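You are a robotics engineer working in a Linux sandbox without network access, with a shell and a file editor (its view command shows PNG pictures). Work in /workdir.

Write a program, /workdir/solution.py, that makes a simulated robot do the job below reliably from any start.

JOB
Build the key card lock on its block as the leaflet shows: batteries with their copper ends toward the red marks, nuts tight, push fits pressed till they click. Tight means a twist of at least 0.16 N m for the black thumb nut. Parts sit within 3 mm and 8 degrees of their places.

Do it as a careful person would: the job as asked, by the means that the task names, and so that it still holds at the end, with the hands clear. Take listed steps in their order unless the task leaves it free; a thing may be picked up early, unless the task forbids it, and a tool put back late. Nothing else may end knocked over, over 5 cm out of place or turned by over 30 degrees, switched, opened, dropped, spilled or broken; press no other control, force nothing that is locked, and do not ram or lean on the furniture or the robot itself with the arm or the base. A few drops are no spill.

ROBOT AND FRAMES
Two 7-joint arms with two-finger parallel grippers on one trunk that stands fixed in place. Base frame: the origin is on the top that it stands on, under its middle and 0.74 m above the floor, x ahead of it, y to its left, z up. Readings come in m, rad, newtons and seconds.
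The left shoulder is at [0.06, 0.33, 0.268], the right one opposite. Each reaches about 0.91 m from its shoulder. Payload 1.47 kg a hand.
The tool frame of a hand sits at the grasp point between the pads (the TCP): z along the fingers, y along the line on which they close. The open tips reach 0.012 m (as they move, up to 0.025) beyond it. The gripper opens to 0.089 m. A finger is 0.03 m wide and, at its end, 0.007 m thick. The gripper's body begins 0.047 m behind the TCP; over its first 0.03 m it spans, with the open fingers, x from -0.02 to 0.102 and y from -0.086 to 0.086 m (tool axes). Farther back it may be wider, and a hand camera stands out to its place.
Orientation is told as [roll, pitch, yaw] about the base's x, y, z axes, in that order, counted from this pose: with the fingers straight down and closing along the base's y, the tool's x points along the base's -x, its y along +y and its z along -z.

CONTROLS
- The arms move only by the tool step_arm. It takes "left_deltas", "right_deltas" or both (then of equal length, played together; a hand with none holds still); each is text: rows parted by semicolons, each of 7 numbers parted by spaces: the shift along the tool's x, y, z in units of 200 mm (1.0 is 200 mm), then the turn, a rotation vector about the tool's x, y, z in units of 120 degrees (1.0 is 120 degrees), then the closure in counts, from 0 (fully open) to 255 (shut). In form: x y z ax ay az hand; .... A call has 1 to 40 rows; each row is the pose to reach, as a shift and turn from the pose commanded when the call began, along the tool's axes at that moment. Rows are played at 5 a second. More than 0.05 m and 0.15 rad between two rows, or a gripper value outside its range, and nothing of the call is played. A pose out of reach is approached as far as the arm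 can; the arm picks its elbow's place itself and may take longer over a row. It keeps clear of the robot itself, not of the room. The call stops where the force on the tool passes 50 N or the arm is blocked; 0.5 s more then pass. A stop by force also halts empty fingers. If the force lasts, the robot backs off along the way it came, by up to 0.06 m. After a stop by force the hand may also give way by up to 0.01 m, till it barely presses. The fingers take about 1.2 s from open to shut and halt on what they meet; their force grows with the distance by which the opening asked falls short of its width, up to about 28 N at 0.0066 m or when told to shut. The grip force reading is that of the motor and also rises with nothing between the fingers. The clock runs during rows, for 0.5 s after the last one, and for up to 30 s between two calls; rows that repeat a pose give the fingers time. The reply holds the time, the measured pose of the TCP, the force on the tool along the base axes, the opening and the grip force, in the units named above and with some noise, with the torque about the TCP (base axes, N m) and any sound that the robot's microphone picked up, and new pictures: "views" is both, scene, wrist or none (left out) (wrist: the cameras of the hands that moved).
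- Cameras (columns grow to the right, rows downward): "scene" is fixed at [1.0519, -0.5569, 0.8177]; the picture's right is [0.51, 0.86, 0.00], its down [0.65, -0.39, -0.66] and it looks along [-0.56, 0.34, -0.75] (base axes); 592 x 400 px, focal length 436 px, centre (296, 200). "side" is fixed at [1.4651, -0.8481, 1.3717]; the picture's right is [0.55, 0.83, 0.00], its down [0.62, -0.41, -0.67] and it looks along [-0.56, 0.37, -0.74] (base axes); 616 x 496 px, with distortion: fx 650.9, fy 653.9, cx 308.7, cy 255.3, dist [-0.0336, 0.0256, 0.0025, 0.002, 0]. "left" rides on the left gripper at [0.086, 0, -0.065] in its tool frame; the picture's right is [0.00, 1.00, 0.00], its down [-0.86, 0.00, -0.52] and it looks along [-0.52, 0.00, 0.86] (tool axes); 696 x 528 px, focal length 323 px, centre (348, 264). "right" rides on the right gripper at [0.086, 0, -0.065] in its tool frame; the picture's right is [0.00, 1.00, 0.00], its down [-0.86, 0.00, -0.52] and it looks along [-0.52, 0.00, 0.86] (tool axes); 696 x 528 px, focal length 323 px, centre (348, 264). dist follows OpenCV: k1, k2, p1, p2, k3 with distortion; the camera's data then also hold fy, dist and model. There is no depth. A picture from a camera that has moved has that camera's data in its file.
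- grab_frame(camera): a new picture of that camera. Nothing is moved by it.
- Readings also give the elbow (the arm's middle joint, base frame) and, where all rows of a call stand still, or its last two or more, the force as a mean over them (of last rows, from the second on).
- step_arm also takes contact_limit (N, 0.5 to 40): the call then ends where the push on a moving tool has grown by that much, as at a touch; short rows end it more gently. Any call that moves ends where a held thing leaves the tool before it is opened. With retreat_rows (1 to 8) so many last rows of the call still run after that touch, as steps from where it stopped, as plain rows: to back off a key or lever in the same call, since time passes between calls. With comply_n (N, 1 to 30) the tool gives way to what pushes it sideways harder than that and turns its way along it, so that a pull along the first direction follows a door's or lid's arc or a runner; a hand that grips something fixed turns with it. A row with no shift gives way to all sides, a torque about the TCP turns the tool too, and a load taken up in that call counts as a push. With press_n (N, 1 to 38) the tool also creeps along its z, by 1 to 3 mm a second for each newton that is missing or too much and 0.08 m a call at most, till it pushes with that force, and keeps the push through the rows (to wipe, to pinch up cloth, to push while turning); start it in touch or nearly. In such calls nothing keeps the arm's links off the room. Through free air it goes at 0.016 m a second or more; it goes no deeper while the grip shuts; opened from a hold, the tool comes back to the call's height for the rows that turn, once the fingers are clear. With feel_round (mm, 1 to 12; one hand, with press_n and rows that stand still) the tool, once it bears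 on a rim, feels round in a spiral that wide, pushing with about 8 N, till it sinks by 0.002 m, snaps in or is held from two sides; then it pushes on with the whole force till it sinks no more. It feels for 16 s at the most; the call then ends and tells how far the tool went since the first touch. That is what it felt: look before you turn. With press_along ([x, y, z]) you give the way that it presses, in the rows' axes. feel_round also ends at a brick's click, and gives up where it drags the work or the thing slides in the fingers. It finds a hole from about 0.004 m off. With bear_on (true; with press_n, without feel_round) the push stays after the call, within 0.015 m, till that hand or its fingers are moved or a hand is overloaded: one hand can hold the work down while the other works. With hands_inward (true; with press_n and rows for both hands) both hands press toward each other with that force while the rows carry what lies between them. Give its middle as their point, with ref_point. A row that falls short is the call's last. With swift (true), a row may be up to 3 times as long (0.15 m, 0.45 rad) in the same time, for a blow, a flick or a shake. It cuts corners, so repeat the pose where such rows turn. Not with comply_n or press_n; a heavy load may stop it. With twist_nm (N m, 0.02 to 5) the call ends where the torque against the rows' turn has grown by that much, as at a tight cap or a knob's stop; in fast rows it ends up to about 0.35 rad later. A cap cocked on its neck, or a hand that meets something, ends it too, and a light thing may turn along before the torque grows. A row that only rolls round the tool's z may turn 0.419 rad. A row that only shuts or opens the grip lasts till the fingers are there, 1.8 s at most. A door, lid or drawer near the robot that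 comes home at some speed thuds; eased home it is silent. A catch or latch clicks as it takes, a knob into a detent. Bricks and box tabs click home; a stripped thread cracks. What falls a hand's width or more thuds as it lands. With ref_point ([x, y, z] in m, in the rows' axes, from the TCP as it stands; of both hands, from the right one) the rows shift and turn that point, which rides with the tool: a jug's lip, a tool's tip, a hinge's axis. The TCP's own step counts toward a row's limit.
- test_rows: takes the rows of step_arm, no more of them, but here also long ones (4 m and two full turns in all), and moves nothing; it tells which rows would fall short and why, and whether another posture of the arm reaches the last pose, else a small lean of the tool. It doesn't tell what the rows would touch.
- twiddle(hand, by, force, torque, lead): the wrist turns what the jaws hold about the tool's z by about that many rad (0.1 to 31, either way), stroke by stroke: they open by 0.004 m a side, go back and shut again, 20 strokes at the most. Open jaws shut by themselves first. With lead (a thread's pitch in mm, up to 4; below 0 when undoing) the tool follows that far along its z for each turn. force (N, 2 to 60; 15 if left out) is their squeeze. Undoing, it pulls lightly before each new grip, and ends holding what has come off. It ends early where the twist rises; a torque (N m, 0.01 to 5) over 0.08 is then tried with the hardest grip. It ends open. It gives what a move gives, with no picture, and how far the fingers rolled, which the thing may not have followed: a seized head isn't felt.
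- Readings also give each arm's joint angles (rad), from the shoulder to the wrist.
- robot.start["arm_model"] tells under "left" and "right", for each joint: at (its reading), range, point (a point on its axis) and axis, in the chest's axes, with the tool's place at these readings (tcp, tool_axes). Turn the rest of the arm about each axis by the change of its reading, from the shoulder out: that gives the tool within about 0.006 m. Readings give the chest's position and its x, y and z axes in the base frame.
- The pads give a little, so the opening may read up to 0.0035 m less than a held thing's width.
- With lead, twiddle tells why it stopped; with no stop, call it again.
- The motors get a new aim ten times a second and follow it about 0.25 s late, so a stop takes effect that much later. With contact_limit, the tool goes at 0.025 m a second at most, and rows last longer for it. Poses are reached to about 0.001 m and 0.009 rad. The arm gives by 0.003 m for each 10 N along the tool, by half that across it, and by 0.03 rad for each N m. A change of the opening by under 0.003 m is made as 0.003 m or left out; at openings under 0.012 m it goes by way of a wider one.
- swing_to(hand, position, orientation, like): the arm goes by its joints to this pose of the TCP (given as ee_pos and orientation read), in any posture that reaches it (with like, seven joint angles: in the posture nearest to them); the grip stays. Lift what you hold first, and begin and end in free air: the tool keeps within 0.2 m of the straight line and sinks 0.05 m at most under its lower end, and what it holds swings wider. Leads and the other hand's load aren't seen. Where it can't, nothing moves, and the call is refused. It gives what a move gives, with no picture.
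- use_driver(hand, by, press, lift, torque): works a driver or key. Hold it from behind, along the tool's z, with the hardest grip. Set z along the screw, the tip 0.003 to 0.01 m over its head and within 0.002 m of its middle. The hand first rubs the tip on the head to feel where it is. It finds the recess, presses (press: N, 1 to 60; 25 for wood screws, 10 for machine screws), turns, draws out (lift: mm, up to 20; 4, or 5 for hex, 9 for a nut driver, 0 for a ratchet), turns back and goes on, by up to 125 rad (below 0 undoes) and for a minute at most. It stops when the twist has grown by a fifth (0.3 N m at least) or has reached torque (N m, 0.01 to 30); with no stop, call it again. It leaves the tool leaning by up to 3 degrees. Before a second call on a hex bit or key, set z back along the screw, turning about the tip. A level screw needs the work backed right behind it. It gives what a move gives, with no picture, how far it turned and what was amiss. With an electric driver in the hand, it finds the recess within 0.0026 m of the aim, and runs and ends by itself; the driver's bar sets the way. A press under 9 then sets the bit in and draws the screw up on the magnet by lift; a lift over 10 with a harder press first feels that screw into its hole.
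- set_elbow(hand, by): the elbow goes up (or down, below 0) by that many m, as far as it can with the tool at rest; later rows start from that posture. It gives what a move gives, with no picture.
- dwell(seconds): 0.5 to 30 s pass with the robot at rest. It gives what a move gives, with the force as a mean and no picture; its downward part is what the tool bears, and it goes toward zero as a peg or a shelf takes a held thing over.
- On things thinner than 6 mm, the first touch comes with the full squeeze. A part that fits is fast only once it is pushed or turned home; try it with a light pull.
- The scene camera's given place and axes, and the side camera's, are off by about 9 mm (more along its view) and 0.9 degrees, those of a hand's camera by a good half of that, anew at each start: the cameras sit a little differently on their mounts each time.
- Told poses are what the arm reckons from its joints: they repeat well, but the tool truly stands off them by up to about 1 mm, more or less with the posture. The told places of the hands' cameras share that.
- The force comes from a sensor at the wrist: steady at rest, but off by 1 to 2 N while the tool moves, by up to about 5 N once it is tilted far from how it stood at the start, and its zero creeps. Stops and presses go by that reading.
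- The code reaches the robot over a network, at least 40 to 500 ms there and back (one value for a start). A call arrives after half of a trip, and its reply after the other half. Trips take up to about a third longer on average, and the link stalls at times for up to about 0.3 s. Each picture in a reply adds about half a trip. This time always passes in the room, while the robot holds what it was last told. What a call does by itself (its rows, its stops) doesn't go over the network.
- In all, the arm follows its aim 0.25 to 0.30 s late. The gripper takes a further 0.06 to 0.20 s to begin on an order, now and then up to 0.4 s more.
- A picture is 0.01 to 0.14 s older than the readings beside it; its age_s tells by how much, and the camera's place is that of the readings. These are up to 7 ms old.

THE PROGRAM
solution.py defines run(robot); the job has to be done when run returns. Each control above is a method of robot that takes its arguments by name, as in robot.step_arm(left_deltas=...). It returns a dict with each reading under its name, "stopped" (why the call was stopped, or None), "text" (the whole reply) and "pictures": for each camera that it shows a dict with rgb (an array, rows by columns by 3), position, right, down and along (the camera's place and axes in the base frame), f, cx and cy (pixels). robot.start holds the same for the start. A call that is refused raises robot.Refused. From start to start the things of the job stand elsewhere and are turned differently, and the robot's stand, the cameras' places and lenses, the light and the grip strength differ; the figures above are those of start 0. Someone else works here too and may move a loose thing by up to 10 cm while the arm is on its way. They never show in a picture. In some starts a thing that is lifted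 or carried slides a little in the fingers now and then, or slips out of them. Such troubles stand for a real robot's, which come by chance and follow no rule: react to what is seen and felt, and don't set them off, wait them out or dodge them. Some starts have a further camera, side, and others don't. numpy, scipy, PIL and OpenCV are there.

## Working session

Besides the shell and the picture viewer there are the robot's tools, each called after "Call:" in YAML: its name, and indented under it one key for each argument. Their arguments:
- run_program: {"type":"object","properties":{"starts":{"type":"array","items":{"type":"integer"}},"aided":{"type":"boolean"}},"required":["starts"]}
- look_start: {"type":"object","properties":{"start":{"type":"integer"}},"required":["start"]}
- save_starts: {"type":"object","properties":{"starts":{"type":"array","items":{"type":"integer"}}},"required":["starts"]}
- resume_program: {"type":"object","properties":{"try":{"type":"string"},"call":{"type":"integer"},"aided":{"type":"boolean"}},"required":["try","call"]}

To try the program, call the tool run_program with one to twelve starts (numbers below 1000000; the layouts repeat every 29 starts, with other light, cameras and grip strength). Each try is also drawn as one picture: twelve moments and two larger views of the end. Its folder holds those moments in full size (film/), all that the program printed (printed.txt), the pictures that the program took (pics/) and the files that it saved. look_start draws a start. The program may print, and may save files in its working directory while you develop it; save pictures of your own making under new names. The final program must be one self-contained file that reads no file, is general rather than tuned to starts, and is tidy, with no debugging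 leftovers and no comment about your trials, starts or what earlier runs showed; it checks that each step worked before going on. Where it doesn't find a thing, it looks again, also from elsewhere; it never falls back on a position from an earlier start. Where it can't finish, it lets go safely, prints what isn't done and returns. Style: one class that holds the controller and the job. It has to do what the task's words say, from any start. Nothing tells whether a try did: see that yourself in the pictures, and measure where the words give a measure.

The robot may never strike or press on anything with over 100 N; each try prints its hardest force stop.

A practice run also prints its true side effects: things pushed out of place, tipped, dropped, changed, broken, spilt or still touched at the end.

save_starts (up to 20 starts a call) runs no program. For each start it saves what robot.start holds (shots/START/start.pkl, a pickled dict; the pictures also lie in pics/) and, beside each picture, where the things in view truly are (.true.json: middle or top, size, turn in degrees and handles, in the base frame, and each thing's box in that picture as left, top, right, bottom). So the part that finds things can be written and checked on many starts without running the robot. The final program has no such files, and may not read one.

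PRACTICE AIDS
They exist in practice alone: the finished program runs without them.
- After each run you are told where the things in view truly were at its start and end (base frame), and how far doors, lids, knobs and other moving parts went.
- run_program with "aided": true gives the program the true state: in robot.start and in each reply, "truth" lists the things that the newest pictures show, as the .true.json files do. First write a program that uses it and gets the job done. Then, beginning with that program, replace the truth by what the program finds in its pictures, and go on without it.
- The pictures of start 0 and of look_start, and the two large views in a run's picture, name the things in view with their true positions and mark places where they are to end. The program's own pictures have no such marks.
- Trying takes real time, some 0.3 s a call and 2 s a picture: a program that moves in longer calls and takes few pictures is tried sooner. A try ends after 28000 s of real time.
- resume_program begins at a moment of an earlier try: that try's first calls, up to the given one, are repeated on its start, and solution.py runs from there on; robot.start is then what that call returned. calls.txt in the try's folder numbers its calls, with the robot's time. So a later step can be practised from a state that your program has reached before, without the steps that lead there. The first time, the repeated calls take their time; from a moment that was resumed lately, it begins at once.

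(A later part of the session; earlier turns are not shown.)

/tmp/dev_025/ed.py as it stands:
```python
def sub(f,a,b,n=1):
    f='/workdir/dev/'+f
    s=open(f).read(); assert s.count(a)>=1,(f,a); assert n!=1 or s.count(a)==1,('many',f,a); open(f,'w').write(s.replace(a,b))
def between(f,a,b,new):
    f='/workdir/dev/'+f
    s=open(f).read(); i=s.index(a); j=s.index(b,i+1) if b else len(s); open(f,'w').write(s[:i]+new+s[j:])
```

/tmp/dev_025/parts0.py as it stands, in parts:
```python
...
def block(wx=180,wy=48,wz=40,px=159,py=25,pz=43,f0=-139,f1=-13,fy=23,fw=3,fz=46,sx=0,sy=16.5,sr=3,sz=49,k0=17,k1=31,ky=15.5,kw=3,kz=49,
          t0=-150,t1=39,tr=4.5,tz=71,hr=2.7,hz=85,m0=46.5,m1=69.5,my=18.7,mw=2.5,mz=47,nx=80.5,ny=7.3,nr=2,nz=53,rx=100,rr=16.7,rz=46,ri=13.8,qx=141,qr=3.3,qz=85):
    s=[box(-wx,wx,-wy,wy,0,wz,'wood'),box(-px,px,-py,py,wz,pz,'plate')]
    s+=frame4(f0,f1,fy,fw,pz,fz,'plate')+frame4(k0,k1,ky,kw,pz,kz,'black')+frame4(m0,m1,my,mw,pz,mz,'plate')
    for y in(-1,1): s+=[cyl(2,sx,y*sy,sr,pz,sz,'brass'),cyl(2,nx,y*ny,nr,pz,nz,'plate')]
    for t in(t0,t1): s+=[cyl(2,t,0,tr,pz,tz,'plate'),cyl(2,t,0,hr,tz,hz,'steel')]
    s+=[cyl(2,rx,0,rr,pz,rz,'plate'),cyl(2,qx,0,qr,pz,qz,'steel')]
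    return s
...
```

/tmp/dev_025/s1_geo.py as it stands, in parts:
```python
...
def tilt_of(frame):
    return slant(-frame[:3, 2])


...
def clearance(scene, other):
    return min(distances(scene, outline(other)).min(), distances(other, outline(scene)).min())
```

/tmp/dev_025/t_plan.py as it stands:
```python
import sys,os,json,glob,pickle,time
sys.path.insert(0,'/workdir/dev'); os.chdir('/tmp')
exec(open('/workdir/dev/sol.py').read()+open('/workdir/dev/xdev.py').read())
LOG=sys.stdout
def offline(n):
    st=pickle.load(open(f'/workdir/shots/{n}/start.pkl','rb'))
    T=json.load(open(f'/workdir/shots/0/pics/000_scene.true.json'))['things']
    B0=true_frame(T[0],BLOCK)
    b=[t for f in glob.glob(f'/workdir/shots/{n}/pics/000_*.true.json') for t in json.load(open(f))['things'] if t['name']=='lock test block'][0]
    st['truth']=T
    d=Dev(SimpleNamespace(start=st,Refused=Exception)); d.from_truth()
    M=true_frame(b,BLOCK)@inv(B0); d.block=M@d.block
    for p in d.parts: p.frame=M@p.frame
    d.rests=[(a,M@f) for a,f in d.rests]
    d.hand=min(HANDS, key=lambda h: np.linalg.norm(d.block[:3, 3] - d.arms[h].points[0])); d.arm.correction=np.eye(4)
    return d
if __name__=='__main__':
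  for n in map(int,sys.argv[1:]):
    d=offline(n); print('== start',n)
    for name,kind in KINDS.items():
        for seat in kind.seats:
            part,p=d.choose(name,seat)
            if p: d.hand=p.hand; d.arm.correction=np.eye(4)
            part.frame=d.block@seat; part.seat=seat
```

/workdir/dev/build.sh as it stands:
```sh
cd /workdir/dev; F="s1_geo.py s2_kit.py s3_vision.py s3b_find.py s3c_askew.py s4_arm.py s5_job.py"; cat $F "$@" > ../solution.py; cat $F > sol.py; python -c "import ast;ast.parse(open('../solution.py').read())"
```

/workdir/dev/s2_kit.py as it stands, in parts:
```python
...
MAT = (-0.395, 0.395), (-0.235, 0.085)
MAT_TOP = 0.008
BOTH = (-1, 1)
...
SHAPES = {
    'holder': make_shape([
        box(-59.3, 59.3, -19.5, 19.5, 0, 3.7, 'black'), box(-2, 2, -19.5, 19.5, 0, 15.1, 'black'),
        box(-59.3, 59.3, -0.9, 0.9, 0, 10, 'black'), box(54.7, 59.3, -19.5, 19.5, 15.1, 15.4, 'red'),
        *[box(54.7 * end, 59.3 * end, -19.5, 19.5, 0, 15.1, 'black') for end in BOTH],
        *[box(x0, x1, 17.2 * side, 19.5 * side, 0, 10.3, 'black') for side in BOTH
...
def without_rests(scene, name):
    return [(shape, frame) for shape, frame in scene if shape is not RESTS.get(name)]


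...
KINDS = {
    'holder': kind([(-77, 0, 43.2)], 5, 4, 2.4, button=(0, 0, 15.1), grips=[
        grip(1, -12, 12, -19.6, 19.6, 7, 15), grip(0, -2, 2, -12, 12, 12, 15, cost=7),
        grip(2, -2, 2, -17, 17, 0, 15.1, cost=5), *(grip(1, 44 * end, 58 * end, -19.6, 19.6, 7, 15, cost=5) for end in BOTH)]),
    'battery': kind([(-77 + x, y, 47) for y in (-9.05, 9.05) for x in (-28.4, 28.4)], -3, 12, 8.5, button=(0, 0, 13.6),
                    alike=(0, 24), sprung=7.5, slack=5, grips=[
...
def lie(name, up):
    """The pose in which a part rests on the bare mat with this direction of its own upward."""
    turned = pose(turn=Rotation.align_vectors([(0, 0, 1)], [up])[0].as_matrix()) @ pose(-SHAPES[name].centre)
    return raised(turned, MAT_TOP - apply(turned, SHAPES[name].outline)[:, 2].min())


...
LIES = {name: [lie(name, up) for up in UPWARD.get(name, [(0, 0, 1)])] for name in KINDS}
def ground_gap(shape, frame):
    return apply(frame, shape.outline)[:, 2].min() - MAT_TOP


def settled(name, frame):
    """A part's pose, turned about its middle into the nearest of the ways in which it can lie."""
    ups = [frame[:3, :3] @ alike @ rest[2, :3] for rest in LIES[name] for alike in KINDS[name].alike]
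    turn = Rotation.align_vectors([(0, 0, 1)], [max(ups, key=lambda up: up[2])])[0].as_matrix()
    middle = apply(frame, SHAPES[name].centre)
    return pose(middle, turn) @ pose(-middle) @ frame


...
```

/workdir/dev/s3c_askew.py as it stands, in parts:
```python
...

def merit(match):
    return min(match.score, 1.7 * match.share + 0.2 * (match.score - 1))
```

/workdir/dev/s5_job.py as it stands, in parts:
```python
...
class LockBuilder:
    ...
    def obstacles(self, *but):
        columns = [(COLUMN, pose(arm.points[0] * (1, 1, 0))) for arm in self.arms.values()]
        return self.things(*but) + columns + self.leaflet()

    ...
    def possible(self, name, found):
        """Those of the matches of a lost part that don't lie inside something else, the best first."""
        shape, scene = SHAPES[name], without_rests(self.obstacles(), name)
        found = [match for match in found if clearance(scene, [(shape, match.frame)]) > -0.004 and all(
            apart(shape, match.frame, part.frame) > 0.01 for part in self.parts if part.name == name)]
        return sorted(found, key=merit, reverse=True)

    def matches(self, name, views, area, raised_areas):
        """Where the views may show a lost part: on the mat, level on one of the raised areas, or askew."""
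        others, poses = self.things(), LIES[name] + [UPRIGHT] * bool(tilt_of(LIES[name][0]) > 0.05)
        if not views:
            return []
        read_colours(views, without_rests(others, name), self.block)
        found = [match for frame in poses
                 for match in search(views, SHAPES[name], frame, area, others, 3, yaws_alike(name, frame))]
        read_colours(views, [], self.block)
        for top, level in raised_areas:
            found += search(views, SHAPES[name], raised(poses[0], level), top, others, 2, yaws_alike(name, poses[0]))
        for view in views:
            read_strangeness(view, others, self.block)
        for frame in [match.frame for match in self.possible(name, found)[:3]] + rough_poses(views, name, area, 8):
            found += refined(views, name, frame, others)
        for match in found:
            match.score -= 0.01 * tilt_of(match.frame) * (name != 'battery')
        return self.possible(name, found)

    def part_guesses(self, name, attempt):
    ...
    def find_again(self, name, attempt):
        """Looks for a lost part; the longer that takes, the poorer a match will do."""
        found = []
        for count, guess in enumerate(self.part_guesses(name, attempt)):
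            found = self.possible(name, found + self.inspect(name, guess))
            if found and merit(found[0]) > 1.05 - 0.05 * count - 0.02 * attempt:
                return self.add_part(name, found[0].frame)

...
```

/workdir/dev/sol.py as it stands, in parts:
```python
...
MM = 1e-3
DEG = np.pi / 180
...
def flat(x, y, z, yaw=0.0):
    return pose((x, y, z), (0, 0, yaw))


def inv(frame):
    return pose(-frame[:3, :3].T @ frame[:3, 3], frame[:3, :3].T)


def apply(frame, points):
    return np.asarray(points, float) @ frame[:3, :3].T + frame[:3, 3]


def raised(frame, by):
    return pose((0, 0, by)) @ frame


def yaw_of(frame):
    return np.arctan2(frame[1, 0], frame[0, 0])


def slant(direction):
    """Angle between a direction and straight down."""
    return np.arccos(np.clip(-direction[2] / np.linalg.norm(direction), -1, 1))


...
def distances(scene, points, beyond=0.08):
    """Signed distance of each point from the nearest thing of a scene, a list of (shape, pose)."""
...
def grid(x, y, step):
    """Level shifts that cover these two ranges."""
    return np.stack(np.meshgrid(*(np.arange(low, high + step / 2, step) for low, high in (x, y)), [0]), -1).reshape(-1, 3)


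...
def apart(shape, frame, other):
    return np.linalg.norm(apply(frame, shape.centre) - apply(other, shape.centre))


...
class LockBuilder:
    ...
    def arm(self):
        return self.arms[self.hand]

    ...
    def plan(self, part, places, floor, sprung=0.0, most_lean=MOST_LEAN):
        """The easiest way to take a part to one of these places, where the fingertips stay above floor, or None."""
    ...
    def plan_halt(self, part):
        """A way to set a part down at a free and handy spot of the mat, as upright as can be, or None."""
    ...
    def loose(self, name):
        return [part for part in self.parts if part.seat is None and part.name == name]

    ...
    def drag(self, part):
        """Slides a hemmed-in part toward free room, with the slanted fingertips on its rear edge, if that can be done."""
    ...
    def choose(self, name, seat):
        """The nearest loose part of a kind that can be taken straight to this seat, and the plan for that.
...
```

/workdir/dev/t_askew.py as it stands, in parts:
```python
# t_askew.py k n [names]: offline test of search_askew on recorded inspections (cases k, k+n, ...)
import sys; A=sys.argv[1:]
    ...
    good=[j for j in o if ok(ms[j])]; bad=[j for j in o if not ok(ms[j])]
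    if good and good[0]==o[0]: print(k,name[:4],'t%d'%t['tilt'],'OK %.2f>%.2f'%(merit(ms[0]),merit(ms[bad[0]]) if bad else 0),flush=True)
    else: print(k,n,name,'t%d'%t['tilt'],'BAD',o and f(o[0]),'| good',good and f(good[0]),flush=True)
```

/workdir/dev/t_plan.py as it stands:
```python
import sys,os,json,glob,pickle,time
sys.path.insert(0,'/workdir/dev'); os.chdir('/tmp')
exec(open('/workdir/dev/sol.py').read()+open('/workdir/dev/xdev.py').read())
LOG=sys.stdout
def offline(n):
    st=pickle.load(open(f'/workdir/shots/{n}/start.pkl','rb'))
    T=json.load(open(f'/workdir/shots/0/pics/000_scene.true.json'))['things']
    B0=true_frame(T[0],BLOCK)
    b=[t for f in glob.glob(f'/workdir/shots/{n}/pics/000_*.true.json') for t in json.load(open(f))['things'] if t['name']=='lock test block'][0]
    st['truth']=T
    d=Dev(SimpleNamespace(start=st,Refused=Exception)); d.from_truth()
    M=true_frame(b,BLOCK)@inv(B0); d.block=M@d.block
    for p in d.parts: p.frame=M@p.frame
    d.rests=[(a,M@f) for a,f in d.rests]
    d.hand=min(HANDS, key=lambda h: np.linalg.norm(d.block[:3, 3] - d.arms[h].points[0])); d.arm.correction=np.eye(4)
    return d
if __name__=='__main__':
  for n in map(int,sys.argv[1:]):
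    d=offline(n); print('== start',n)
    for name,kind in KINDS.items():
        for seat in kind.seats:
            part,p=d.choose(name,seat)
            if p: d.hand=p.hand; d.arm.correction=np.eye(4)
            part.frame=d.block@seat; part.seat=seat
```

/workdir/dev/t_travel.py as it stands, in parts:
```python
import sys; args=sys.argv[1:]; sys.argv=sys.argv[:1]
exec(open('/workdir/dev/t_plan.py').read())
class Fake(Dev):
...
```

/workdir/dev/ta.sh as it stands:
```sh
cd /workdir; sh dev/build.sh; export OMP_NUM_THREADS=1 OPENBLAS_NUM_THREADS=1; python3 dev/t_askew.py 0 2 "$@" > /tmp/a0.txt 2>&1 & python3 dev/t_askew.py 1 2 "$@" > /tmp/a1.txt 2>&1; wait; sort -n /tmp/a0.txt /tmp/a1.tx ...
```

```bash
cd /workdir && cat dev/xdev.py | cut -c1-200
```

```text
# ================================================================ dev only
import pickle, os, time, functools
np.set_printoptions(precision=2, suppress=True, linewidth=200)
TRUE_NAMES = {'battery holder': 'holder', 'lock battery': 'battery', 'card reader module': 'reader', 'clutch motor': 'motor',
              'brass follower': 'follower', 'square spindle': 'spindle', 'lock cover': 'cover', 'black thumb nut': 'nut',
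              'privacy turn': 'turn', 'lever handle': 'lever'}
LOG = open('dev.txt', 'a', buffering=1)


def print(*a, _p=print, **k):
    _p(*a, file=LOG)


def log(*a):
    print(*a, file=LOG)


class Spy:
    def __init__(s, robot, count=0):
        s.robot, s.count, s.start, s.truth = robot, count, robot.start, robot.start.get('truth')
        s.Refused = robot.Refused

    def __getattr__(s, name):
        def call(**kw):
            try: r = getattr(s.robot, name)(**kw)
            except s.Refused as e:
                log('    REFUSED', name, e, str(kw)[:300]); raise
            s.count += 1
            if r.get('truth'): s.truth = r['truth']
            open('log.txt', 'a').write(f'#### {s.count} {name} {str(kw)[-330:]}\n' + r['text'] + '\n')
            extra = [l for l in r['text'].split('\n') if l and not l.startswith(('left_', 'right_', 'chest', 'time_s', 'left joints', 'right joints', 'stops so far'))]
            if name != 'grab_frame' and extra:
                log(f'    [{s.count} {name}]', ' | '.join(extra).replace("the force on the tool changed by as much as was asked; the commanded pose now lies on the row's line, as far along as the tool
            return r
        return call


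def things_of(truth):
    return truth['things'] if isinstance(truth, dict) else (truth or [])


def true_frame(t, shape):
    f = flat(*t['centre'], t['yaw'] * DEG) @ pose(-shape.centre)
    f[2, 3] = MAT_TOP
    return f


def show(frame, ref=np.eye(4)):
    d = inv(ref) @ frame
    return '(%.2f %.2f %.2f | %.2f %.2f %.2f)' % (*d[:3, 3] / MM, *rotvec(d) / DEG)


def shape_name(shape):
    return 'block' if shape is BLOCK else next((k for k, v in SHAPES.items() if v is shape), None) or next(('rest_' + k for k, v in RESTS.items() if v is shape), 'other')


DEV, DONE = SimpleNamespace(d=None), set()
plain_fit = fit


def fit(views, shape, frame, others=(), sigmas=ON_TABLE, about=None, windows=(4, 2.5, 1.5, 1)):
    found = plain_fit(views, shape, frame, others, sigmas, about, windows)
    d = DEV.d
    import sys
    who = sys._getframe(1).f_code.co_name
    if who in ('judge', 'loosen', '<listcomp>'): return found
    log(f'    {d.robot.count} {who} {shape_name(shape)} moved', show(found.frame, frame), 'share %.2f' % found.share, 'at', show(found.frame, d.block) if d.block is not None and shape is not BLOCK els
    return found


class Dev(LockBuilder):
    def __init__(s, robot, state=None):
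        DEV.d = s
        if state:
            vars(s).update(pickle.load(open(state, 'rb')))
            s.robot = Spy(robot, s.count)
            for p in s.parts: p.shape, p.kind = SHAPES[p.name], KINDS[p.name]
            s.rests = [(RESTS[n], f) for n, f in s.rests]
            return
        super().__init__(Spy(robot))

    def from_truth(s):
        for t in things_of(s.robot.start['truth']):
            if t['name'] == 'lock test block':
                s.block = true_frame(t, BLOCK)
            elif t['name'] in TRUE_NAMES:
                n = TRUE_NAMES[t['name']]
                f = true_frame(t, SHAPES[n])
                s.parts.append(SimpleNamespace(name=n, shape=SHAPES[n], kind=KINDS[n], frame=f, seat=None))
                if n in RESTS: s.rests.append((RESTS[n], f))

    def look(s):
        import sys
        v = super().look(); who = sys._getframe(1).f_code.co_name
        bare = lambda p: {k: x for k, x in vars(p).items() if k not in ('shape', 'kind')}
        rec = dict(who=who, call=s.robot.count, hand=s.hand, camera=v.camera, told=v.told, f=v.f, centre=v.centre, tool=s.tool(), width=float(s.reading('gripper_width')),
                   block=s.block, truth=s.robot.truth, parts=[bare(p) for p in s.parts], held=s.held and bare(s.held), rests=[(shape_name(a)[5:], f) for a, f in s.rests], time=s.reply['time_s'])
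        pickle.dump(rec, open('views.pkl', 'ab'))
        cv2.imwrite(f'v{s.robot.count:03d}.png', np.clip(v.rgb, 0, 255).astype(np.uint8)[:, :, ::-1])
        if s.held: s.tell(s.held, 'HELD ' + who, s.tool())
        return v

    def audit(s):
        """true things that no believed part stands for"""
        for t in things_of(s.robot.truth):
            n = TRUE_NAMES.get(t['name'])
            if n and s.block is not None and not any(p.name == n and np.linalg.norm(np.array(t['centre']) - apply(p.frame, p.shape.centre)) < 0.006 for p in s.parts):
                log('    UNKNOWN', n, apply(inv(s.block), t['centre']) / MM, 'yaw %.0f' % (wrap(t['yaw'] * DEG - yaw_of(s.block)) / DEG), 'tilt', t['tilt'], 'size', t['size'])

    def find_parts(s):
        t = time.process_time(); super().find_parts()
        s.robot.grab_frame(camera='scene')
        log('SURVEY', '%.0f s cpu' % (time.process_time() - t), len(s.parts)); s.audit()

    def inspect(s, name, guess):
        t = time.process_time(); ms = super().inspect(name, guess)
        log('INSPECT', name, 'call', s.robot.count, 'guess', show(guess, s.block), '%.0f s cpu' % (time.process_time() - t), *['%.2f/%.2f' % (m.share, m.score) for m in ms], ms and show(ms[0].frame, s
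        pickle.dump(dict(name=name, guess=guess, call=s.robot.count), open('inspect.pkl', 'ab'))
        if ms: s.tell(SimpleNamespace(name=name, frame=ms[0].frame, shape=SHAPES[name]))
        return ms

    def forget(s, part):
        log('    FORGET', part.name); super().forget(part)

    def drag(s, part):
        log('DRAG', part.name, show(part.frame, s.block)); super().drag(part)

    def find_again(s, name, attempt):
        super().find_again(name, attempt); s.audit()

    mishaps = 0

    def mount(s, name, seat):
        s.checkpoint(f'{s.robot.count}_{name}')
        try:
            return super().mount(name, seat)
        except RuntimeError as e:
            log('TROUBLE', e, 'at call', s.robot.count, 'tool', show(s.tool(), s.block), 'q', s.reading('joint angles'))
            s.robot.grab_frame(camera='scene'); s.audit(); s.look()
            s.mishaps += 1
            if s.mishaps > s.most or s.reply['time_s'] > s.longest: raise TimeoutError
            raise

    most, longest = 4, 1500

    def confirm(s, part, least):
        r = super().confirm(part, least)
        log('    confirm', show(r, part.frame))
        if least > 0.5: s.tell(SimpleNamespace(name=part.name, frame=r, shape=part.shape))
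        return r

    def checkpoint(s, name):
        s.count = s.robot.count
        st = {k: v for k, v in vars(s).items() if k not in ('robot', 'troubles')}
        st['rests'] = [(shape_name(a)[5:], f) for a, f in s.rests]
        pickle.dump(st, open(f'cp_{name}.pkl', 'wb'))
        log(f'CHECKPOINT {name} call {s.count}')

    def tell(s, part, label='TRUE', axes=None):
        axes = s.block if axes is None else axes
        for t in things_of(s.robot.truth):
            if TRUE_NAMES.get(t['name']) == part.name and np.linalg.norm(np.array(t['centre']) - apply(part.frame, part.shape.centre)) < 0.016 + 0.03 * (part.name not in ('battery',)):
                log('   ', label, part.name, 'off by', ((t['centre'] - apply(part.frame, part.shape.centre)) @ axes[:3, :3] / MM).round(1), 'yaw %.0f' % (wrap(t['yaw'] * DEG - yaw_of(part.frame)) / DE

    def where(s, label):
        p = s.held
        at = show(p.frame, s.seat_now(p) if hasattr(p, 'goal') else s.block) if p else 'tip ' + str(apply(inv(s.block) @ s.tool(), (0, 0, tip_reach(0))) / MM)
        log('   ', label, at, 'F', s.reading('force'), 'M', s.reading('moment'), 'w %.1f' % (s.reading('gripper_width') / MM))

    def plan(s, part, *a, **k):
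        t = time.process_time(); p = super().plan(part, *a, **k)
        if p: log(f'PLAN {part.name} {p.hand} cost {p.cost:.2f} lean {slant((part.frame @ p.grasp)[:3, 2]) / DEG:.0f}/{slant((p.place @ p.grasp)[:3, 2]) / DEG:.0f} x-axis', (inv(s.block) @ p.place @ p
        else: log('PLAN none', part.name)
        return p

    def press(s, force, *k):
        r = super().press(force, *k); s.where(f'press {force}'); return r

    def move(s, target, step=0.03, **k):
        r = super().move(target, step, **k)
        if not r: s.where('touch')
        return r

    def take(s, part, plan):
        super().take(part, plan); log('    taken w %.1f' % (s.reading('gripper_width') / MM), s.reading('grip_force'), 'q', s.reading('joint angles'))

    def measure_seated(s, part):
        r = super().measure_seated(part); s.tell(part); return r

    def straighten(s, part):
        super().straighten(part); s.move(raised(s.arm.aim, 0.03)); s.robot.grab_frame(camera='scene'); s.final()

    def final(s):
        T = things_of(s.robot.truth); b = [t for t in T if t['name'] == 'lock test block']; out = []
        for t in T * bool(b):
            n = TRUE_NAMES.get(t['name'])
            if n:
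                c = apply(inv(true_frame(b[0], BLOCK)), t['centre']); d = min((c - apply(f, SHAPES[n].centre) for f in KINDS[n].seats), key=np.linalg.norm) / MM
                out.append('%s %.1f %.1f %.1f y%d t%d' % (n, *d, t['yaw'] - b[0]['yaw'], t['tilt']))
        log('FINAL', ' | '.join(out))

    def calibrate_camera(s):
        super().calibrate_camera(); log('CAL', s.hand, show(s.arm.correction), 'block', show(s.block))
```

```bash
cd /workdir && cat > /tmp/e1.py <<'E'
exec(open('/workdir/dev/ed.py').read())
sub('s5_job.py',"""        for match in found:
            match.score -= 0.01 * tilt_of(match.frame) * (name != 'battery')
        return self.possible(name, found)
""","""        return self.possible(name, found)
""")
sub('s5_job.py',"""        shape, scene = SHAPES[name], without_rests(self.obstacles(), name)
        found = [match for match in found if clearance(scene, [(shape, match.frame)]) > -0.004 and all(
            apart(shape, match.frame, part.frame) > 0.01 for part in self.parts if part.name == name)]
        return sorted(found, key=merit, reverse=True)
""","""        shape, scene, hollow = SHAPES[name], without_rests(self.obstacles(), name), 0.03 * (name == 'cover')
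        found = [match for match in found if clearance(scene, [(shape, match.frame)]) > -0.004 - hollow and all(
            apart(shape, match.frame, part.frame) > 0.01 for part in self.parts if part.name == name)]
        return sorted(found, key=lambda match: -merit(name, match))
""")
sub('s5_job.py',"merit(found[0]) > 1.05","merit(name, found[0]) > 1.05")
sub('s3c_askew.py',"""def merit(match):
    return min(match.score, 1.7 * match.share + 0.2 * (match.score - 1))
""","""def merit(name, match):
    \"\"\"How far a match of a lost part is to be believed: colours don't make up for edges, and most parts land upright.\"\"\"
    return min(match.score, 1.7 * match.share + 0.2 * (match.score - 1)) - 0.012 * tilt_of(match.frame) * (name != 'battery')
""")
sub('t_askew.py',"(merit(ms[0]),merit(ms[bad[0]]) if bad else 0)","(merit(name,ms[0]),merit(name,ms[bad[0]]) if bad else 0)")
E
python3 /tmp/e1.py; grep -n "def clearance" -A14 dev/s1_geo.py; time sh dev/ta.sh 3 9 13 42 54 nut
```

```text
218:def clearance(scene, other):
219-    return min(distances(scene, outline(other)).min(), distances(other, outline(scene)).min())
220-
221-
8 nut t0 1.49>1.41;13 nut t0 1.54>1.53;42 cove t20 1.36>.85;53 nut t0 1.69>1.60;
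3 83 reader t0 BAD #0 0.64/0.97 e5 t180 | good []
9 90 turn t0 BAD [] | good []
54 132 lever t92 BAD [] | good []
real	0m47.555s
user	1m12.861s
sys	0m0.560s
```

```bash
cd /workdir && export OMP_NUM_THREADS=1 OPENBLAS_NUM_THREADS=1; (python3 dev/t_plan.py 0 9 > /tmp/p0.txt 2>&1 &  python3 dev/t_plan.py 22 20 > /tmp/p1.txt 2>&1; wait); cat /tmp/p0.txt /tmp/p1.txt | cut -c1-150
```

```text
== start 0
PLAN holder right cost 0.82 lean 0/0 x-axis [ 1. -0. -0.] tip [-0.  0.  5.] slack 18 0.2 s at 0 s
PLAN battery right cost 1.48 lean 0/0 x-axis [ 1. -0.  0.] tip [ 0.   -0.    4.25] slack 18 0.6 s at 0 s
PLAN battery right cost 0.50 lean 0/0 x-axis [ 1. -0.  0.] tip [ 0.   -0.    4.25] slack 18 0.4 s at 0 s
PLAN battery right cost 1.22 lean 0/15 x-axis [ 1. -0.  0.] tip [ 0.   -0.    4.25] slack 18 0.8 s at 0 s
PLAN battery right cost 2.92 lean 8/17 x-axis [0.99 0.03 0.13] tip [ 6.27 -0.    5.3 ] slack 18 1.0 s at 0 s
PLAN reader right cost 0.00 lean 0/0 x-axis [ 1. -0. -0.] tip [11.   0.   3.9] slack 18 0.1 s at 0 s
PLAN motor right cost 0.39 lean 0/0 x-axis [ 1. -0. -0.] tip [-0.  0.  6.] slack 18 0.1 s at 0 s
PLAN follower right cost 2.32 lean 30/30 x-axis [ 0.87 -0.    0.5 ] tip [12.39  0.   12.04] slack 18 0.3 s at 0 s
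PLAN spindle right cost 1.01 lean 23/23 x-axis [ 0.92 -0.    0.38] tip [ 3.73  0.   31.99] slack 18 0.4 s at 0 s
PLAN cover right cost 0.00 lean 0/0 x-axis [ 1. -0. -0.] tip [-0.  0. 11.] slack 18 0.1 s at 0 s
PLAN nut right cost 0.27 lean 0/0 x-axis [-0.26 -0.97 -0.  ] tip [0.  0.  3.5] slack 18 1.0 s at 0 s
PLAN nut right cost 0.27 lean 0/0 x-axis [-0.5  -0.87 -0.  ] tip [0.  0.  3.5] slack 18 1.0 s at 0 s
PLAN turn right cost 0.80 lean 7/7 x-axis [ 0.99 -0.    0.13] tip [ 0.72  0.   12.55] slack 18 0.2 s at 0 s
PLAN lever right cost 3.52 lean 45/45 x-axis [-0.  1.  0.] tip [  6.36 -29.    26.64] slack 18 1.0 s at 0 s
== start 9
PLAN holder right cost 2.40 lean 0/0 x-axis [ 1. -0. -0.] tip [-0.  0.  5.] slack 18 0.3 s at 0 s
PLAN battery right cost 1.19 lean 0/0 x-axis [ 1. -0.  0.] tip [ 0.   -0.    4.25] slack 18 0.4 s at 0 s
PLAN battery right cost 0.25 lean 0/0 x-axis [ 1. -0.  0.] tip [ 0.   -0.    4.25] slack 18 0.4 s at 0 s
PLAN battery right cost 0.77 lean 0/15 x-axis [ 1. -0.  0.] tip [ 0.   -0.    4.25] slack 18 0.9 s at 0 s
PLAN battery right cost 1.63 lean 0/15 x-axis [ 1. -0.  0.] tip [ 0.   -0.    4.25] slack 18 0.9 s at 0 s
PLAN reader right cost 0.97 lean 7/7 x-axis [ 0.99 -0.    0.13] tip [16.38  0.    5.83] slack 18 0.2 s at 0 s
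PLAN motor left cost 1.81 lean 7/7 x-axis [-0.99  0.    0.13] tip [-4.55  0.    8.06] slack 18 0.2 s at 0 s
PLAN follower left cost 0.71 lean 0/0 x-axis [-1.  0. -0.] tip [0.  0.  4.5] slack 18 0.2 s at 0 s
PLAN spindle left cost 0.00 lean 0/0 x-axis [ 0. -1. -0.] tip [ 0.  0. 29.] slack 18 0.1 s at 0 s
PLAN cover left cost 0.00 lean 0/0 x-axis [-1.  0. -0.] tip [ 0.  0. 11.] slack 18 0.0 s at 0 s
PLAN nut left cost 0.33 lean 0/0 x-axis [ 0.97  0.26 -0.  ] tip [-0.  -0.   3.5] slack 18 1.3 s at 0 s
PLAN nut left cost 0.28 lean 0/0 x-axis [ 0.87  0.5  -0.  ] tip [-0.  -0.   3.5] slack 18 0.9 s at 0 s
PLAN turn left cost 0.27 lean 0/0 x-axis [ 1. -0. -0.] tip [-0.   0.  10.5] slack 18 0.0 s at 0 s
PLAN lever left cost 0.00 lean 0/0 x-axis [ 0. -1. -0.] tip [  0. -29.  24.] slack 18 0.1 s at 0 s
== start 22
PLAN holder left cost 1.86 lean 15/15 x-axis [-0.97 -0.    0.26] tip [-1.55  0.    9.09] slack 18 0.2 s at 0 s
PLAN battery left cost 2.27 lean 8/17 x-axis [0.99 0.03 0.13] tip [ 4.36 -0.    4.55] slack 18 0.8 s at 0 s
PLAN battery left cost 0.40 lean 7/7 x-axis [-0.99 -0.    0.13] tip [-4.36  0.    4.55] slack 18 0.4 s at 0 s
PLAN battery left cost 3.88 lean 22/27 x-axis [-0.92  0.1   0.37] tip [-5.64  0.    9.07] slack 18 0.7 s at 0 s
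PLAN battery left cost 4.88 lean 23/27 x-axis [0.92 0.1  0.37] tip [5.64 0.   9.07] slack 18 0.6 s at 0 s
PLAN reader left cost 0.00 lean 0/0 x-axis [-1. -0. -0.] tip [11.   0.   3.9] slack 18 0.0 s at 0 s
PLAN motor left cost 0.39 lean 0/0 x-axis [-1. -0. -0.] tip [0. 0. 6.] slack 18 0.1 s at 0 s
PLAN follower left cost 1.96 lean 8/8 x-axis [-0.99 -0.   -0.13] tip [11.49  0.    6.47] slack 18 0.3 s at 0 s
PLAN spindle left cost 0.57 lean 8/8 x-axis [-0.99 -0.   -0.13] tip [ 1.6   0.   28.85] slack 18 0.3 s at 0 s
PLAN cover left cost 0.00 lean 0/0 x-axis [-1. -0. -0.] tip [ 0.  0. 11.] slack 18 0.0 s at 0 s
PLAN nut left cost 0.27 lean 0/0 x-axis [-1. -0. -0.] tip [0.  0.  3.5] slack 18 1.2 s at 0 s
PLAN nut left cost 0.27 lean 0/0 x-axis [-1. -0. -0.] tip [0.  0.  3.5] slack 18 1.2 s at 0 s
PLAN turn left cost 0.52 lean 0/0 x-axis [-1. -0. -0.] tip [ 0.   0.  10.5] slack 18 0.1 s at 0 s
PLAN lever left cost 1.00 lean 21/21 x-axis [-0.07 -0.97  0.25] tip [  2.25 -31.33  24.6 ] slack 18 0.7 s at 0 s
== start 20
PLAN holder right cost 0.40 lean 0/0 x-axis [-1.  0. -0.] tip [0. 0. 5.] slack 18 0.1 s at 0 s
PLAN battery right cost 1.19 lean 0/0 x-axis [ 1. -0.  0.] tip [ 0.   -0.    4.25] slack 18 0.5 s at 0 s
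PLAN battery right cost 0.25 lean 0/0 x-axis [ 1. -0.  0.] tip [ 0.   -0.    4.25] slack 18 0.4 s at 0 s
PLAN battery right cost 0.86 lean 0/15 x-axis [ 1. -0.  0.] tip [ 0.   -0.    4.25] slack 18 1.0 s at 0 s
PLAN battery right cost 1.72 lean 0/15 x-axis [-1. -0. -0.] tip [0.   0.   4.25] slack 18 1.0 s at 0 s
PLAN reader right cost 0.00 lean 0/0 x-axis [-1.  0. -0.] tip [11.   0.   3.9] slack 18 0.0 s at 0 s
PLAN motor right cost 0.39 lean 0/0 x-axis [-1.  0. -0.] tip [0. 0. 6.] slack 18 0.0 s at 0 s
PLAN follower right cost 0.71 lean 0/0 x-axis [ 1. -0. -0.] tip [-0.   0.   4.5] slack 18 0.2 s at 0 s
PLAN spindle right cost 0.00 lean 0/0 x-axis [ 0. -1. -0.] tip [ 0.  0. 29.] slack 18 0.1 s at 0 s
PLAN cover right cost 0.00 lean 0/0 x-axis [-1.  0. -0.] tip [ 0.  0. 11.] slack 18 0.0 s at 0 s
PLAN nut right cost 0.27 lean 0/0 x-axis [-1.  0. -0.] tip [0.  0.  3.5] slack 18 0.8 s at 0 s
PLAN nut right cost 0.27 lean 0/0 x-axis [-1.  0. -0.] tip [0.  0.  3.5] slack 18 1.1 s at 0 s
PLAN turn right cost 0.23 lean 0/0 x-axis [-1.  0. -0.] tip [ 0.   0.  10.5] slack 18 0.0 s at 0 s
PLAN lever right cost 0.00 lean 0/0 x-axis [ 0. -1. -0.] tip [  0. -29.  24.] slack 18 0.1 s at 0 s
```

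```bash
cd /workdir && cat > dev/t_lying.py <<'E'
# t_lying.py names [seed] [least gap mm] [starts]: planner on parts that lie in every way near their places
import sys
A=sys.argv[1:]; sys.argv=sys.argv[:1]
exec(open('/workdir/dev/t_plan.py').read().split("if __name__")[0])
LOG=open('/dev/null','w')
seed=int(A[1]) if len(A)>1 else 0; GAP=float(A[2])*MM if len(A)>2 else 0.007; STARTS=list(map(int,A[3].split(','))) if len(A)>3 else (0,3,9,22)
def setup(name,k,n):
    rng=np.random.default_rng([seed,k,n,len(name)]); d=offline(n)
    for nm,kind in KINDS.items():
        if nm==name: break
        for seat in kind.seats:
            p=d.loose(nm)[0]; p.frame=d.block@seat; p.seat=seat
    part=d.loose(name)[0]; c=apply(part.frame,part.shape.centre); yaw0=yaw_of(part.frame)
    while True:
        a,r=rng.uniform(0,6.28),rng.uniform(0.0,0.1)
        yaw=yaw0+rng.uniform(-0.3,0.3) if name in('lever','cover','holder') else rng.uniform(0,6.28)
        f=flat(c[0]+r*np.cos(a),c[1]+r*np.sin(a),0,yaw)@LIES[name][k]
        on=np.min((MAT - apply(inv(d.block), apply(f,part.shape.centre))[:2, None]) * BOTH)
        room=clearance(d.obstacles(part),[(part.shape,f)])
        if GAP<room<GAP+(1 if GAP>0.005 else 0.006) and on>0.01: break
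    part.frame=f
    return d,part,room
def chain(d,part):
    out=[]; name=part.name
    for k in range(6):
        keep=d.loose; d.loose=lambda nm:[part]; _,p=d.choose(name,KINDS[name].seats[0]); d.loose=keep
        s=lambda p:'%s%.0f g%d %.0f/%.0f'%(p.hand[0],p.cost,[g is p.grip for g in part.kind.grips].index(True),slant((part.frame@p.grasp)[:3,2])/DEG,slant((p.place@p.grasp)[:3,2])/DEG)
        if p: out.append('D '+s(p)); break
        p=d.plan_halt(part)
        if not p:
            d.touch=d.press=d.move=lambda *a,**k:None
            try: d.drag(part); out.append('NONE'); break
            except RuntimeError: d.parts.append(part); out.append('drag'); continue
        out.append('h %s t%.0f'%(s(p),tilt_of(p.place)/DEG))
        f=settled(name,p.place); part.frame=raised(f,-ground_gap(part.shape,f))
    else: out.append('LOOP')
    return out
if __name__=='__main__':
  for key in A[0].split(','):
    name=key.rstrip('0123456789')
    for k in [int(c) for c in key[len(name):]] or range(len(LIES[name])):
      res=[]
      for n in STARTS:
        d,part,room=setup(name,k,n); t=time.process_time(); out=chain(d,part)
        res.append('[%d r%.0f %s %.0fs]'%(n,room/MM,' > '.join(out),time.process_time()-t))
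      sys.stdout.write('%s%d '%(name,k)+' '.join(res)+'\n'); sys.stdout.flush()
E
export OMP_NUM_THREADS=1 OPENBLAS_NUM_THREADS=1; (timeout 560 python3 dev/t_lying.py holder,battery,reader,motor,cover,turn > /tmp/p0.txt 2>&1 & timeout 560 python3 dev/t_lying.py follower,spindle,nut,lever > /tmp/p1.txt 2>&1; wait); cat /tmp/p0.txt /tmp/p1.txt
```

```text
holder0 [0 r30 D r1 g0 0/0 0s] [3 r20 D r1 g0 8/8 0s] [9 r10 D r2 g0 0/0 0s] [22 r20 D l1 g0 0/0 0s]
holder1 [0 r38 h r12 g1 60/30 t0 > D r1 g0 0/0 1s] [3 r44 h r13 g1 60/30 t0 > D r1 g0 0/0 1s] [9 r31 h l9 g2 30/52 t45 > h r14 g1 60/30 t0 > D l1 g0 0/0 9s] [22 r68 h l9 g2 22/49 t45 > h l8 g2 8/45 t45 > h l8 g2 7/45 t45 > h l8 g2 8/45 t45 > h l8 g2 8/45 t45 > h l8 g2 8/45 t45 > LOOP 44s]
holder2 [0 r30 D r12 g1 60/30 0s] [3 r30 D r12 g1 60/30 0s] [9 r40 D l12 g1 60/30 0s] [22 r13 h l8 g2 22/49 t45 > h l8 g2 7/45 t45 > h l8 g2 7/45 t45 > h l8 g2 7/45 t45 > h l8 g2 7/45 t45 > h l8 g2 7/45 t45 > LOOP 40s]
battery0 [0 r30 D r1 g0 0/0 0s] [3 r9 D r3 g0 15/15 1s] [9 r17 D l0 g0 0/0 0s] [22 r19 D l4 g0 15/15 1s]
reader0 [0 r16 D r2 g0 2/15 0s] [3 r13 D r1 g0 6/8 0s] [9 r34 D l4 g0 24/37 0s] [22 r13 D l4 g0 13/0 0s]
reader1 [0 r46 h r5 g0 59/32 t13 > D r1 g0 6/8 2s] [3 r15 h r6 g0 22/54 t28 > D r2 g0 6/8 6s] [9 r9 h l0 g0 16/16 t104 > h r7 g0 59/32 t13 > D l1 g0 6/8 10s] [22 r19 h l3 g0 7/59 t38 > D l2 g0 2/15 2s]
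reader2 [0 r39 h r3 g0 15/61 t104 > h r5 g0 37/54 t13 > D r2 g0 6/8 2s] [3 r27 h r4 g0 15/61 t104 > h r5 g0 59/32 t13 > D r2 g0 6/8 2s] [9 r21 h l3 g0 30/46 t104 > h r7 g0 37/39 t28 > D l1 g0 6/8 9s] [22 r52 h l3 g0 60/16 t104 > h l5 g0 52/24 t28 > drag > D l2 g0 6/7 50s]
motor0 [0 r36 D r1 g0 0/0 0s] [3 r22 D r0 g0 0/0 0s] [9 r40 D l1 g0 7/7 0s] [22 r11 D l1 g0 7/7 0s]
motor1 [0 r14 drag > h r5 g0 15/60 t15 > D r0 g0 0/0 35s] [3 r46 h r5 g0 45/30 t15 > D r0 g0 0/0 1s] [9 r43 h l6 g0 45/30 t15 > D l0 g0 0/0 1s] [22 r17 h l4 g0 60/15 t15 > D l1 g0 0/0 1s]
motor2 [0 r19 h r4 g0 15/60 t15 > D r0 g0 0/0 1s] [3 r31 h r4 g0 15/60 t15 > D r0 g0 0/0 1s] [9 r39 h r7 g0 15/60 t15 > D l0 g0 0/0 1s] [22 r9 drag > h l5 g0 15/60 t15 > D l1 g0 0/0 41s]
motor3 [0 r22 h r5 g1 8/8 t172 > h r5 g1 8/8 t172 > h r5 g1 8/8 t172 > h r5 g1 8/8 t172 > h r5 g1 8/8 t172 > h r5 g1 8/8 t172 > LOOP 3s] [3 r24 h r5 g1 8/8 t172 > h r5 g1 8/8 t172 > h r5 g1 8/8 t172 > h r5 g1 8/8 t172 > h r5 g1 8/8 t172 > h r5 g1 8/8 t172 > LOOP 2s] [9 r35 h l6 g2 0/0 t172 > h l5 g1 8/8 t172 > h l5 g1 8/8 t172 > h l5 g1 8/8 t172 > h l5 g1 8/8 t172 > h l5 g1 8/8 t172 > LOOP 4s] [22 r8 h l6 g1 11/11 t172 > h l5 g1 8/8 t172 > h l5 g1 8/8 t172 > h l5 g1 8/8 t172 > h l5 g1 8/8 t172 > h l5 g1 8/8 t172 > LOOP 8s]
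cover0 [0 r13 D r0 g0 0/0 0s] [3 r18 D r0 g0 0/0 0s] [9 r13 D l0 g0 0/0 0s] [22 r26 D l0 g0 0/0 0s]
turn0 [0 r80 D r1 g0 7/7 0s] [3 r13 D r1 g0 15/15 0s] [9 r80 D l0 g0 0/0 0s] [22 r80 D l0 g0 0/0 0s]
turn1 [0 r7 h r10 g1 58/32 t35 > D r1 g0 7/7 1s] [3 r48 h r6 g1 2/2 t125 > h r12 g1 58/32 t35 > D r0 g0 0/0 1s] [9 r80 h l6 g1 2/2 t125 > h l5 g1 2/2 t125 > h l5 g1 2/2 t125 > h l5 g1 2/2 t125 > h l5 g1 2/2 t125 > h l5 g1 2/2 t125 > LOOP 2s] [22 r80 h l11 g1 58/32 t35 > D l0 g0 0/0 0s]
follower0 [0 r57 D r9 g1 30/30 1s] [3 r22 D r2 g0 23/23 0s] [9 r44 D l1 g0 0/0 0s] [22 r52 D l2 g0 0/0 0s]
follower1 [0 r36 h r5 g0 22/52 t15 > D r1 g0 0/0 2s] [3 r10 h r6 g2 8/8 t90 > h r3 g0 15/60 t15 > D r1 g0 0/0 38s] [9 r46 h l3 g0 15/40 t35 > D l1 g0 0/0 10s] [22 r19 h l8 g1 15/56 t35 > D l1 g0 0/0 9s]
follower2 [0 r50 h r8 g1 30/30 t180 > h r2 g0 0/0 t180 > h r2 g0 0/0 t180 > h r2 g0 0/0 t180 > h r2 g0 0/0 t180 > h r2 g0 0/0 t180 > LOOP 10s] [3 r10 h r9 g1 45/45 t180 > h r2 g0 0/0 t180 > h r2 g0 0/0 t180 > h r2 g0 0/0 t180 > h r2 g0 0/0 t180 > h r2 g0 0/0 t180 > LOOP 16s] [9 r31 h l2 g0 0/0 t180 > h l2 g0 0/0 t180 > h l2 g0 0/0 t180 > h l2 g0 0/0 t180 > h l2 g0 0/0 t180 > h l2 g0 0/0 t180 > LOOP 7s] [22 r38 h l2 g0 8/8 t180 > h l2 g0 0/0 t180 > h l2 g0 0/0 t180 > h l2 g0 0/0 t180 > h l2 g0 0/0 t180 > h l2 g0 0/0 t180 > LOOP 9s]
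spindle0 [0 r11 D r2 g2 30/30 1s] [3 r26 D r0 g0 7/7 0s] [9 r24 D l0 g0 0/0 0s] [22 r13 D l1 g0 7/8 0s]
spindle1 [0 r26 D r6 g2 45/45 1s] [3 r36 h r8 g4 23/23 t90 > D r4 g2 7/82 5s] [9 r11 D l6 g2 7/82 1s] [22 r14 h l3 g2 8/8 t90 > D l4 g2 7/82 6s]
nut0 [0 r48 D r0 g0 0/0 1s] [3 r50 D r0 g0 0/0 1s] [9 r17 D l0 g0 0/0 1s] [22 r60 D l0 g0 0/0 1s]
nut1 [0 r80 h r3 g0 15/60 t15 > D r0 g0 0/0 3s] [3 r48 h r2 g0 7/58 t25 > D r0 g0 0/0 5s] [9 r51 h l2 g0 0/55 t35 > D l0 g0 0/0 5s] [22 r48 h l3 g0 15/60 t15 > D l0 g0 0/0 2s]
nut2 [0 r80 h r1 g0 0/0 t180 > h r1 g0 0/0 t180 > h r1 g0 0/0 t180 > h r1 g0 0/0 t180 > h r1 g0 0/0 t180 > h r1 g0 0/0 t180 > LOOP 51s] [3 r69 h r1 g0 0/0 t180 > h r1 g0 0/0 t180 > h r1 g0 0/0 t180 > h r1 g0 0/0 t180 > h r1 g0 0/0 t180 > h r1 g0 0/0 t180 > LOOP 51s] [9 r71 h l1 g0 0/0 t180 > h l1 g0 0/0 t180 > h l1 g0 0/0 t180 > h l1 g0 0/0 t180 > h l1 g0 0/0 t180 > h l1 g0 0/0 t180 > LOOP 35s] [22 r57 h l1 g0 0/0 t180 > h l1 g0 0/0 t180 > h l1 g0 0/0 t180 > h l1 g0 0/0 t180 > h l1 g0 0/0 t180 > h l1 g0 0/0 t180 > LOOP 45s]
lever0 [0 r22 NONE 19s] [3 r15 D r1 g0 33/30 0s] [9 r22 D l0 g0 6/7 0s] [22 r8 D l1 g0 16/17 0s]
lever1 [0 r8 h r5 g2 38/38 t90 > h r8 g2 45/45 t180 > h r0 g0 0/0 t180 > h r0 g0 0/0 t180 > h r0 g0 0/0 t180 > h r0 g0 0/0 t180 > LOOP 25s] [3 r19 h r7 g2 45/45 t90 > h r7 g2 30/60 t180 > h r7 g2 52/38 t90 > D r8 g1 15/75 8s] [9 r38 D l6 g0 17/75 1s] [22 r47 h l2 g0 21/21 t90 > D l8 g0 46/90 5s]
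lever2 [0 r28 h r5 g2 30/30 t90 > D r7 g0 39/90 5s] [3 r17 h r5 g2 30/30 t90 > D r7 g0 39/90 5s] [9 r53 D l8 g1 15/75 1s] [22 r8 D l9 g0 54/90 1s]
lever3 [0 r49 NONE 8s] [3 r10 h r5 g2 37/37 t180 > h r0 g0 0/0 t180 > h r0 g0 0/0 t180 > h r0 g0 0/0 t180 > h r0 g0 0/0 t180 > h r0 g0 0/0 t180 > LOOP 32s] [9 r36 h l7 g2 45/45 t90 > D l8 g1 15/75 2s] [22 r19 h l7 g2 30/60 t90 > D l10 g0 46/90 2s]
```

```bash
cd /workdir && cat > /tmp/d1.py <<'E'
import sys; sys.argv=['x','lever']
exec(open('/workdir/dev/t_lying.py').read().split("if __name__=='__main__':\n  for key")[0])
import builtins; P=builtins.print
for n in (0,3):
    d,part,room=setup('lever',3,n)
    size = part.shape.radius
    spots = apply(d.block, grid(*((low + size / 2 + 0.02, high - size / 2 - 0.02) for low, high in MAT), 0.015))
    reach = np.min([np.linalg.norm((spots - arm.points[0])[:, :2], axis=1) for arm in d.arms.values()], axis=0)
    spot = spots[np.argmax(distances(d.obstacles(part), spots, size + 0.05) - 0.3 * np.abs(reach - 0.45))]
    P(n,'spot',apply(inv(d.block),spot)/MM,spot,size)
    for a,b in (((0,0,-1),(-1,.02,0)),((1,.02,0),(0,0,-1))):
      o=[]
      for yaw in range(0,360,45):
        part.frame=flat(*spot[:2],0,yaw*DEG)@lie('lever',a); t=time.process_time()
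        p=d.plan(part,[flat(*spot[:2],0,y*DEG)@lie('lever',b) for y in range(0,360,45)],MAT_TOP+0.002)
        o.append('%d:%s(%.0fs)'%(yaw,p and '%.0f %.0f/%.0f'%(p.cost,slant((part.frame@p.grasp)[:3,2])/DEG,slant((p.place@p.grasp)[:3,2])/DEG),time.process_time()-t))
      P(a,*o)
E
python3 /tmp/d1.py
```

```text
0 spot [ -12.85 -167.85    0.  ] [ 0.59 -0.27  0.01] 0.06430501535650232
(0, 0, -1) 0:7 30/60(1s) 45:None(4s) 90:7 52/38(1s) 135:6 30/60(0s) 180:6 60/30(0s) 225:6 60/30(0s) 270:6 60/30(0s) 315:7 38/53(1s)
(1, 0.02, 0) 0:7 30/60(0s) 45:8 45/45(1s) 90:7 53/37(1s) 135:6 30/60(0s) 180:7 53/37(1s) 225:7 60/30(0s) 270:6 60/30(0s) 315:7 38/52(1s)
3 spot [ -12.85 -167.85    0.  ] [ 0.57 -0.28  0.01] 0.06430501535650232
(0, 0, -1) 0:7 30/60(1s) 45:None(5s) 90:7 52/38(1s) 135:6 30/60(0s) 180:6 60/30(0s) 225:6 60/30(0s) 270:6 60/30(0s) 315:7 38/53(1s)
(1, 0.02, 0) 0:7 30/60(1s) 45:None(3s) 90:8 53/37(1s) 135:7 30/60(0s) 180:7 53/37(1s) 225:7 60/30(0s) 270:6 60/30(1s) 315:7 38/52(0s)
```

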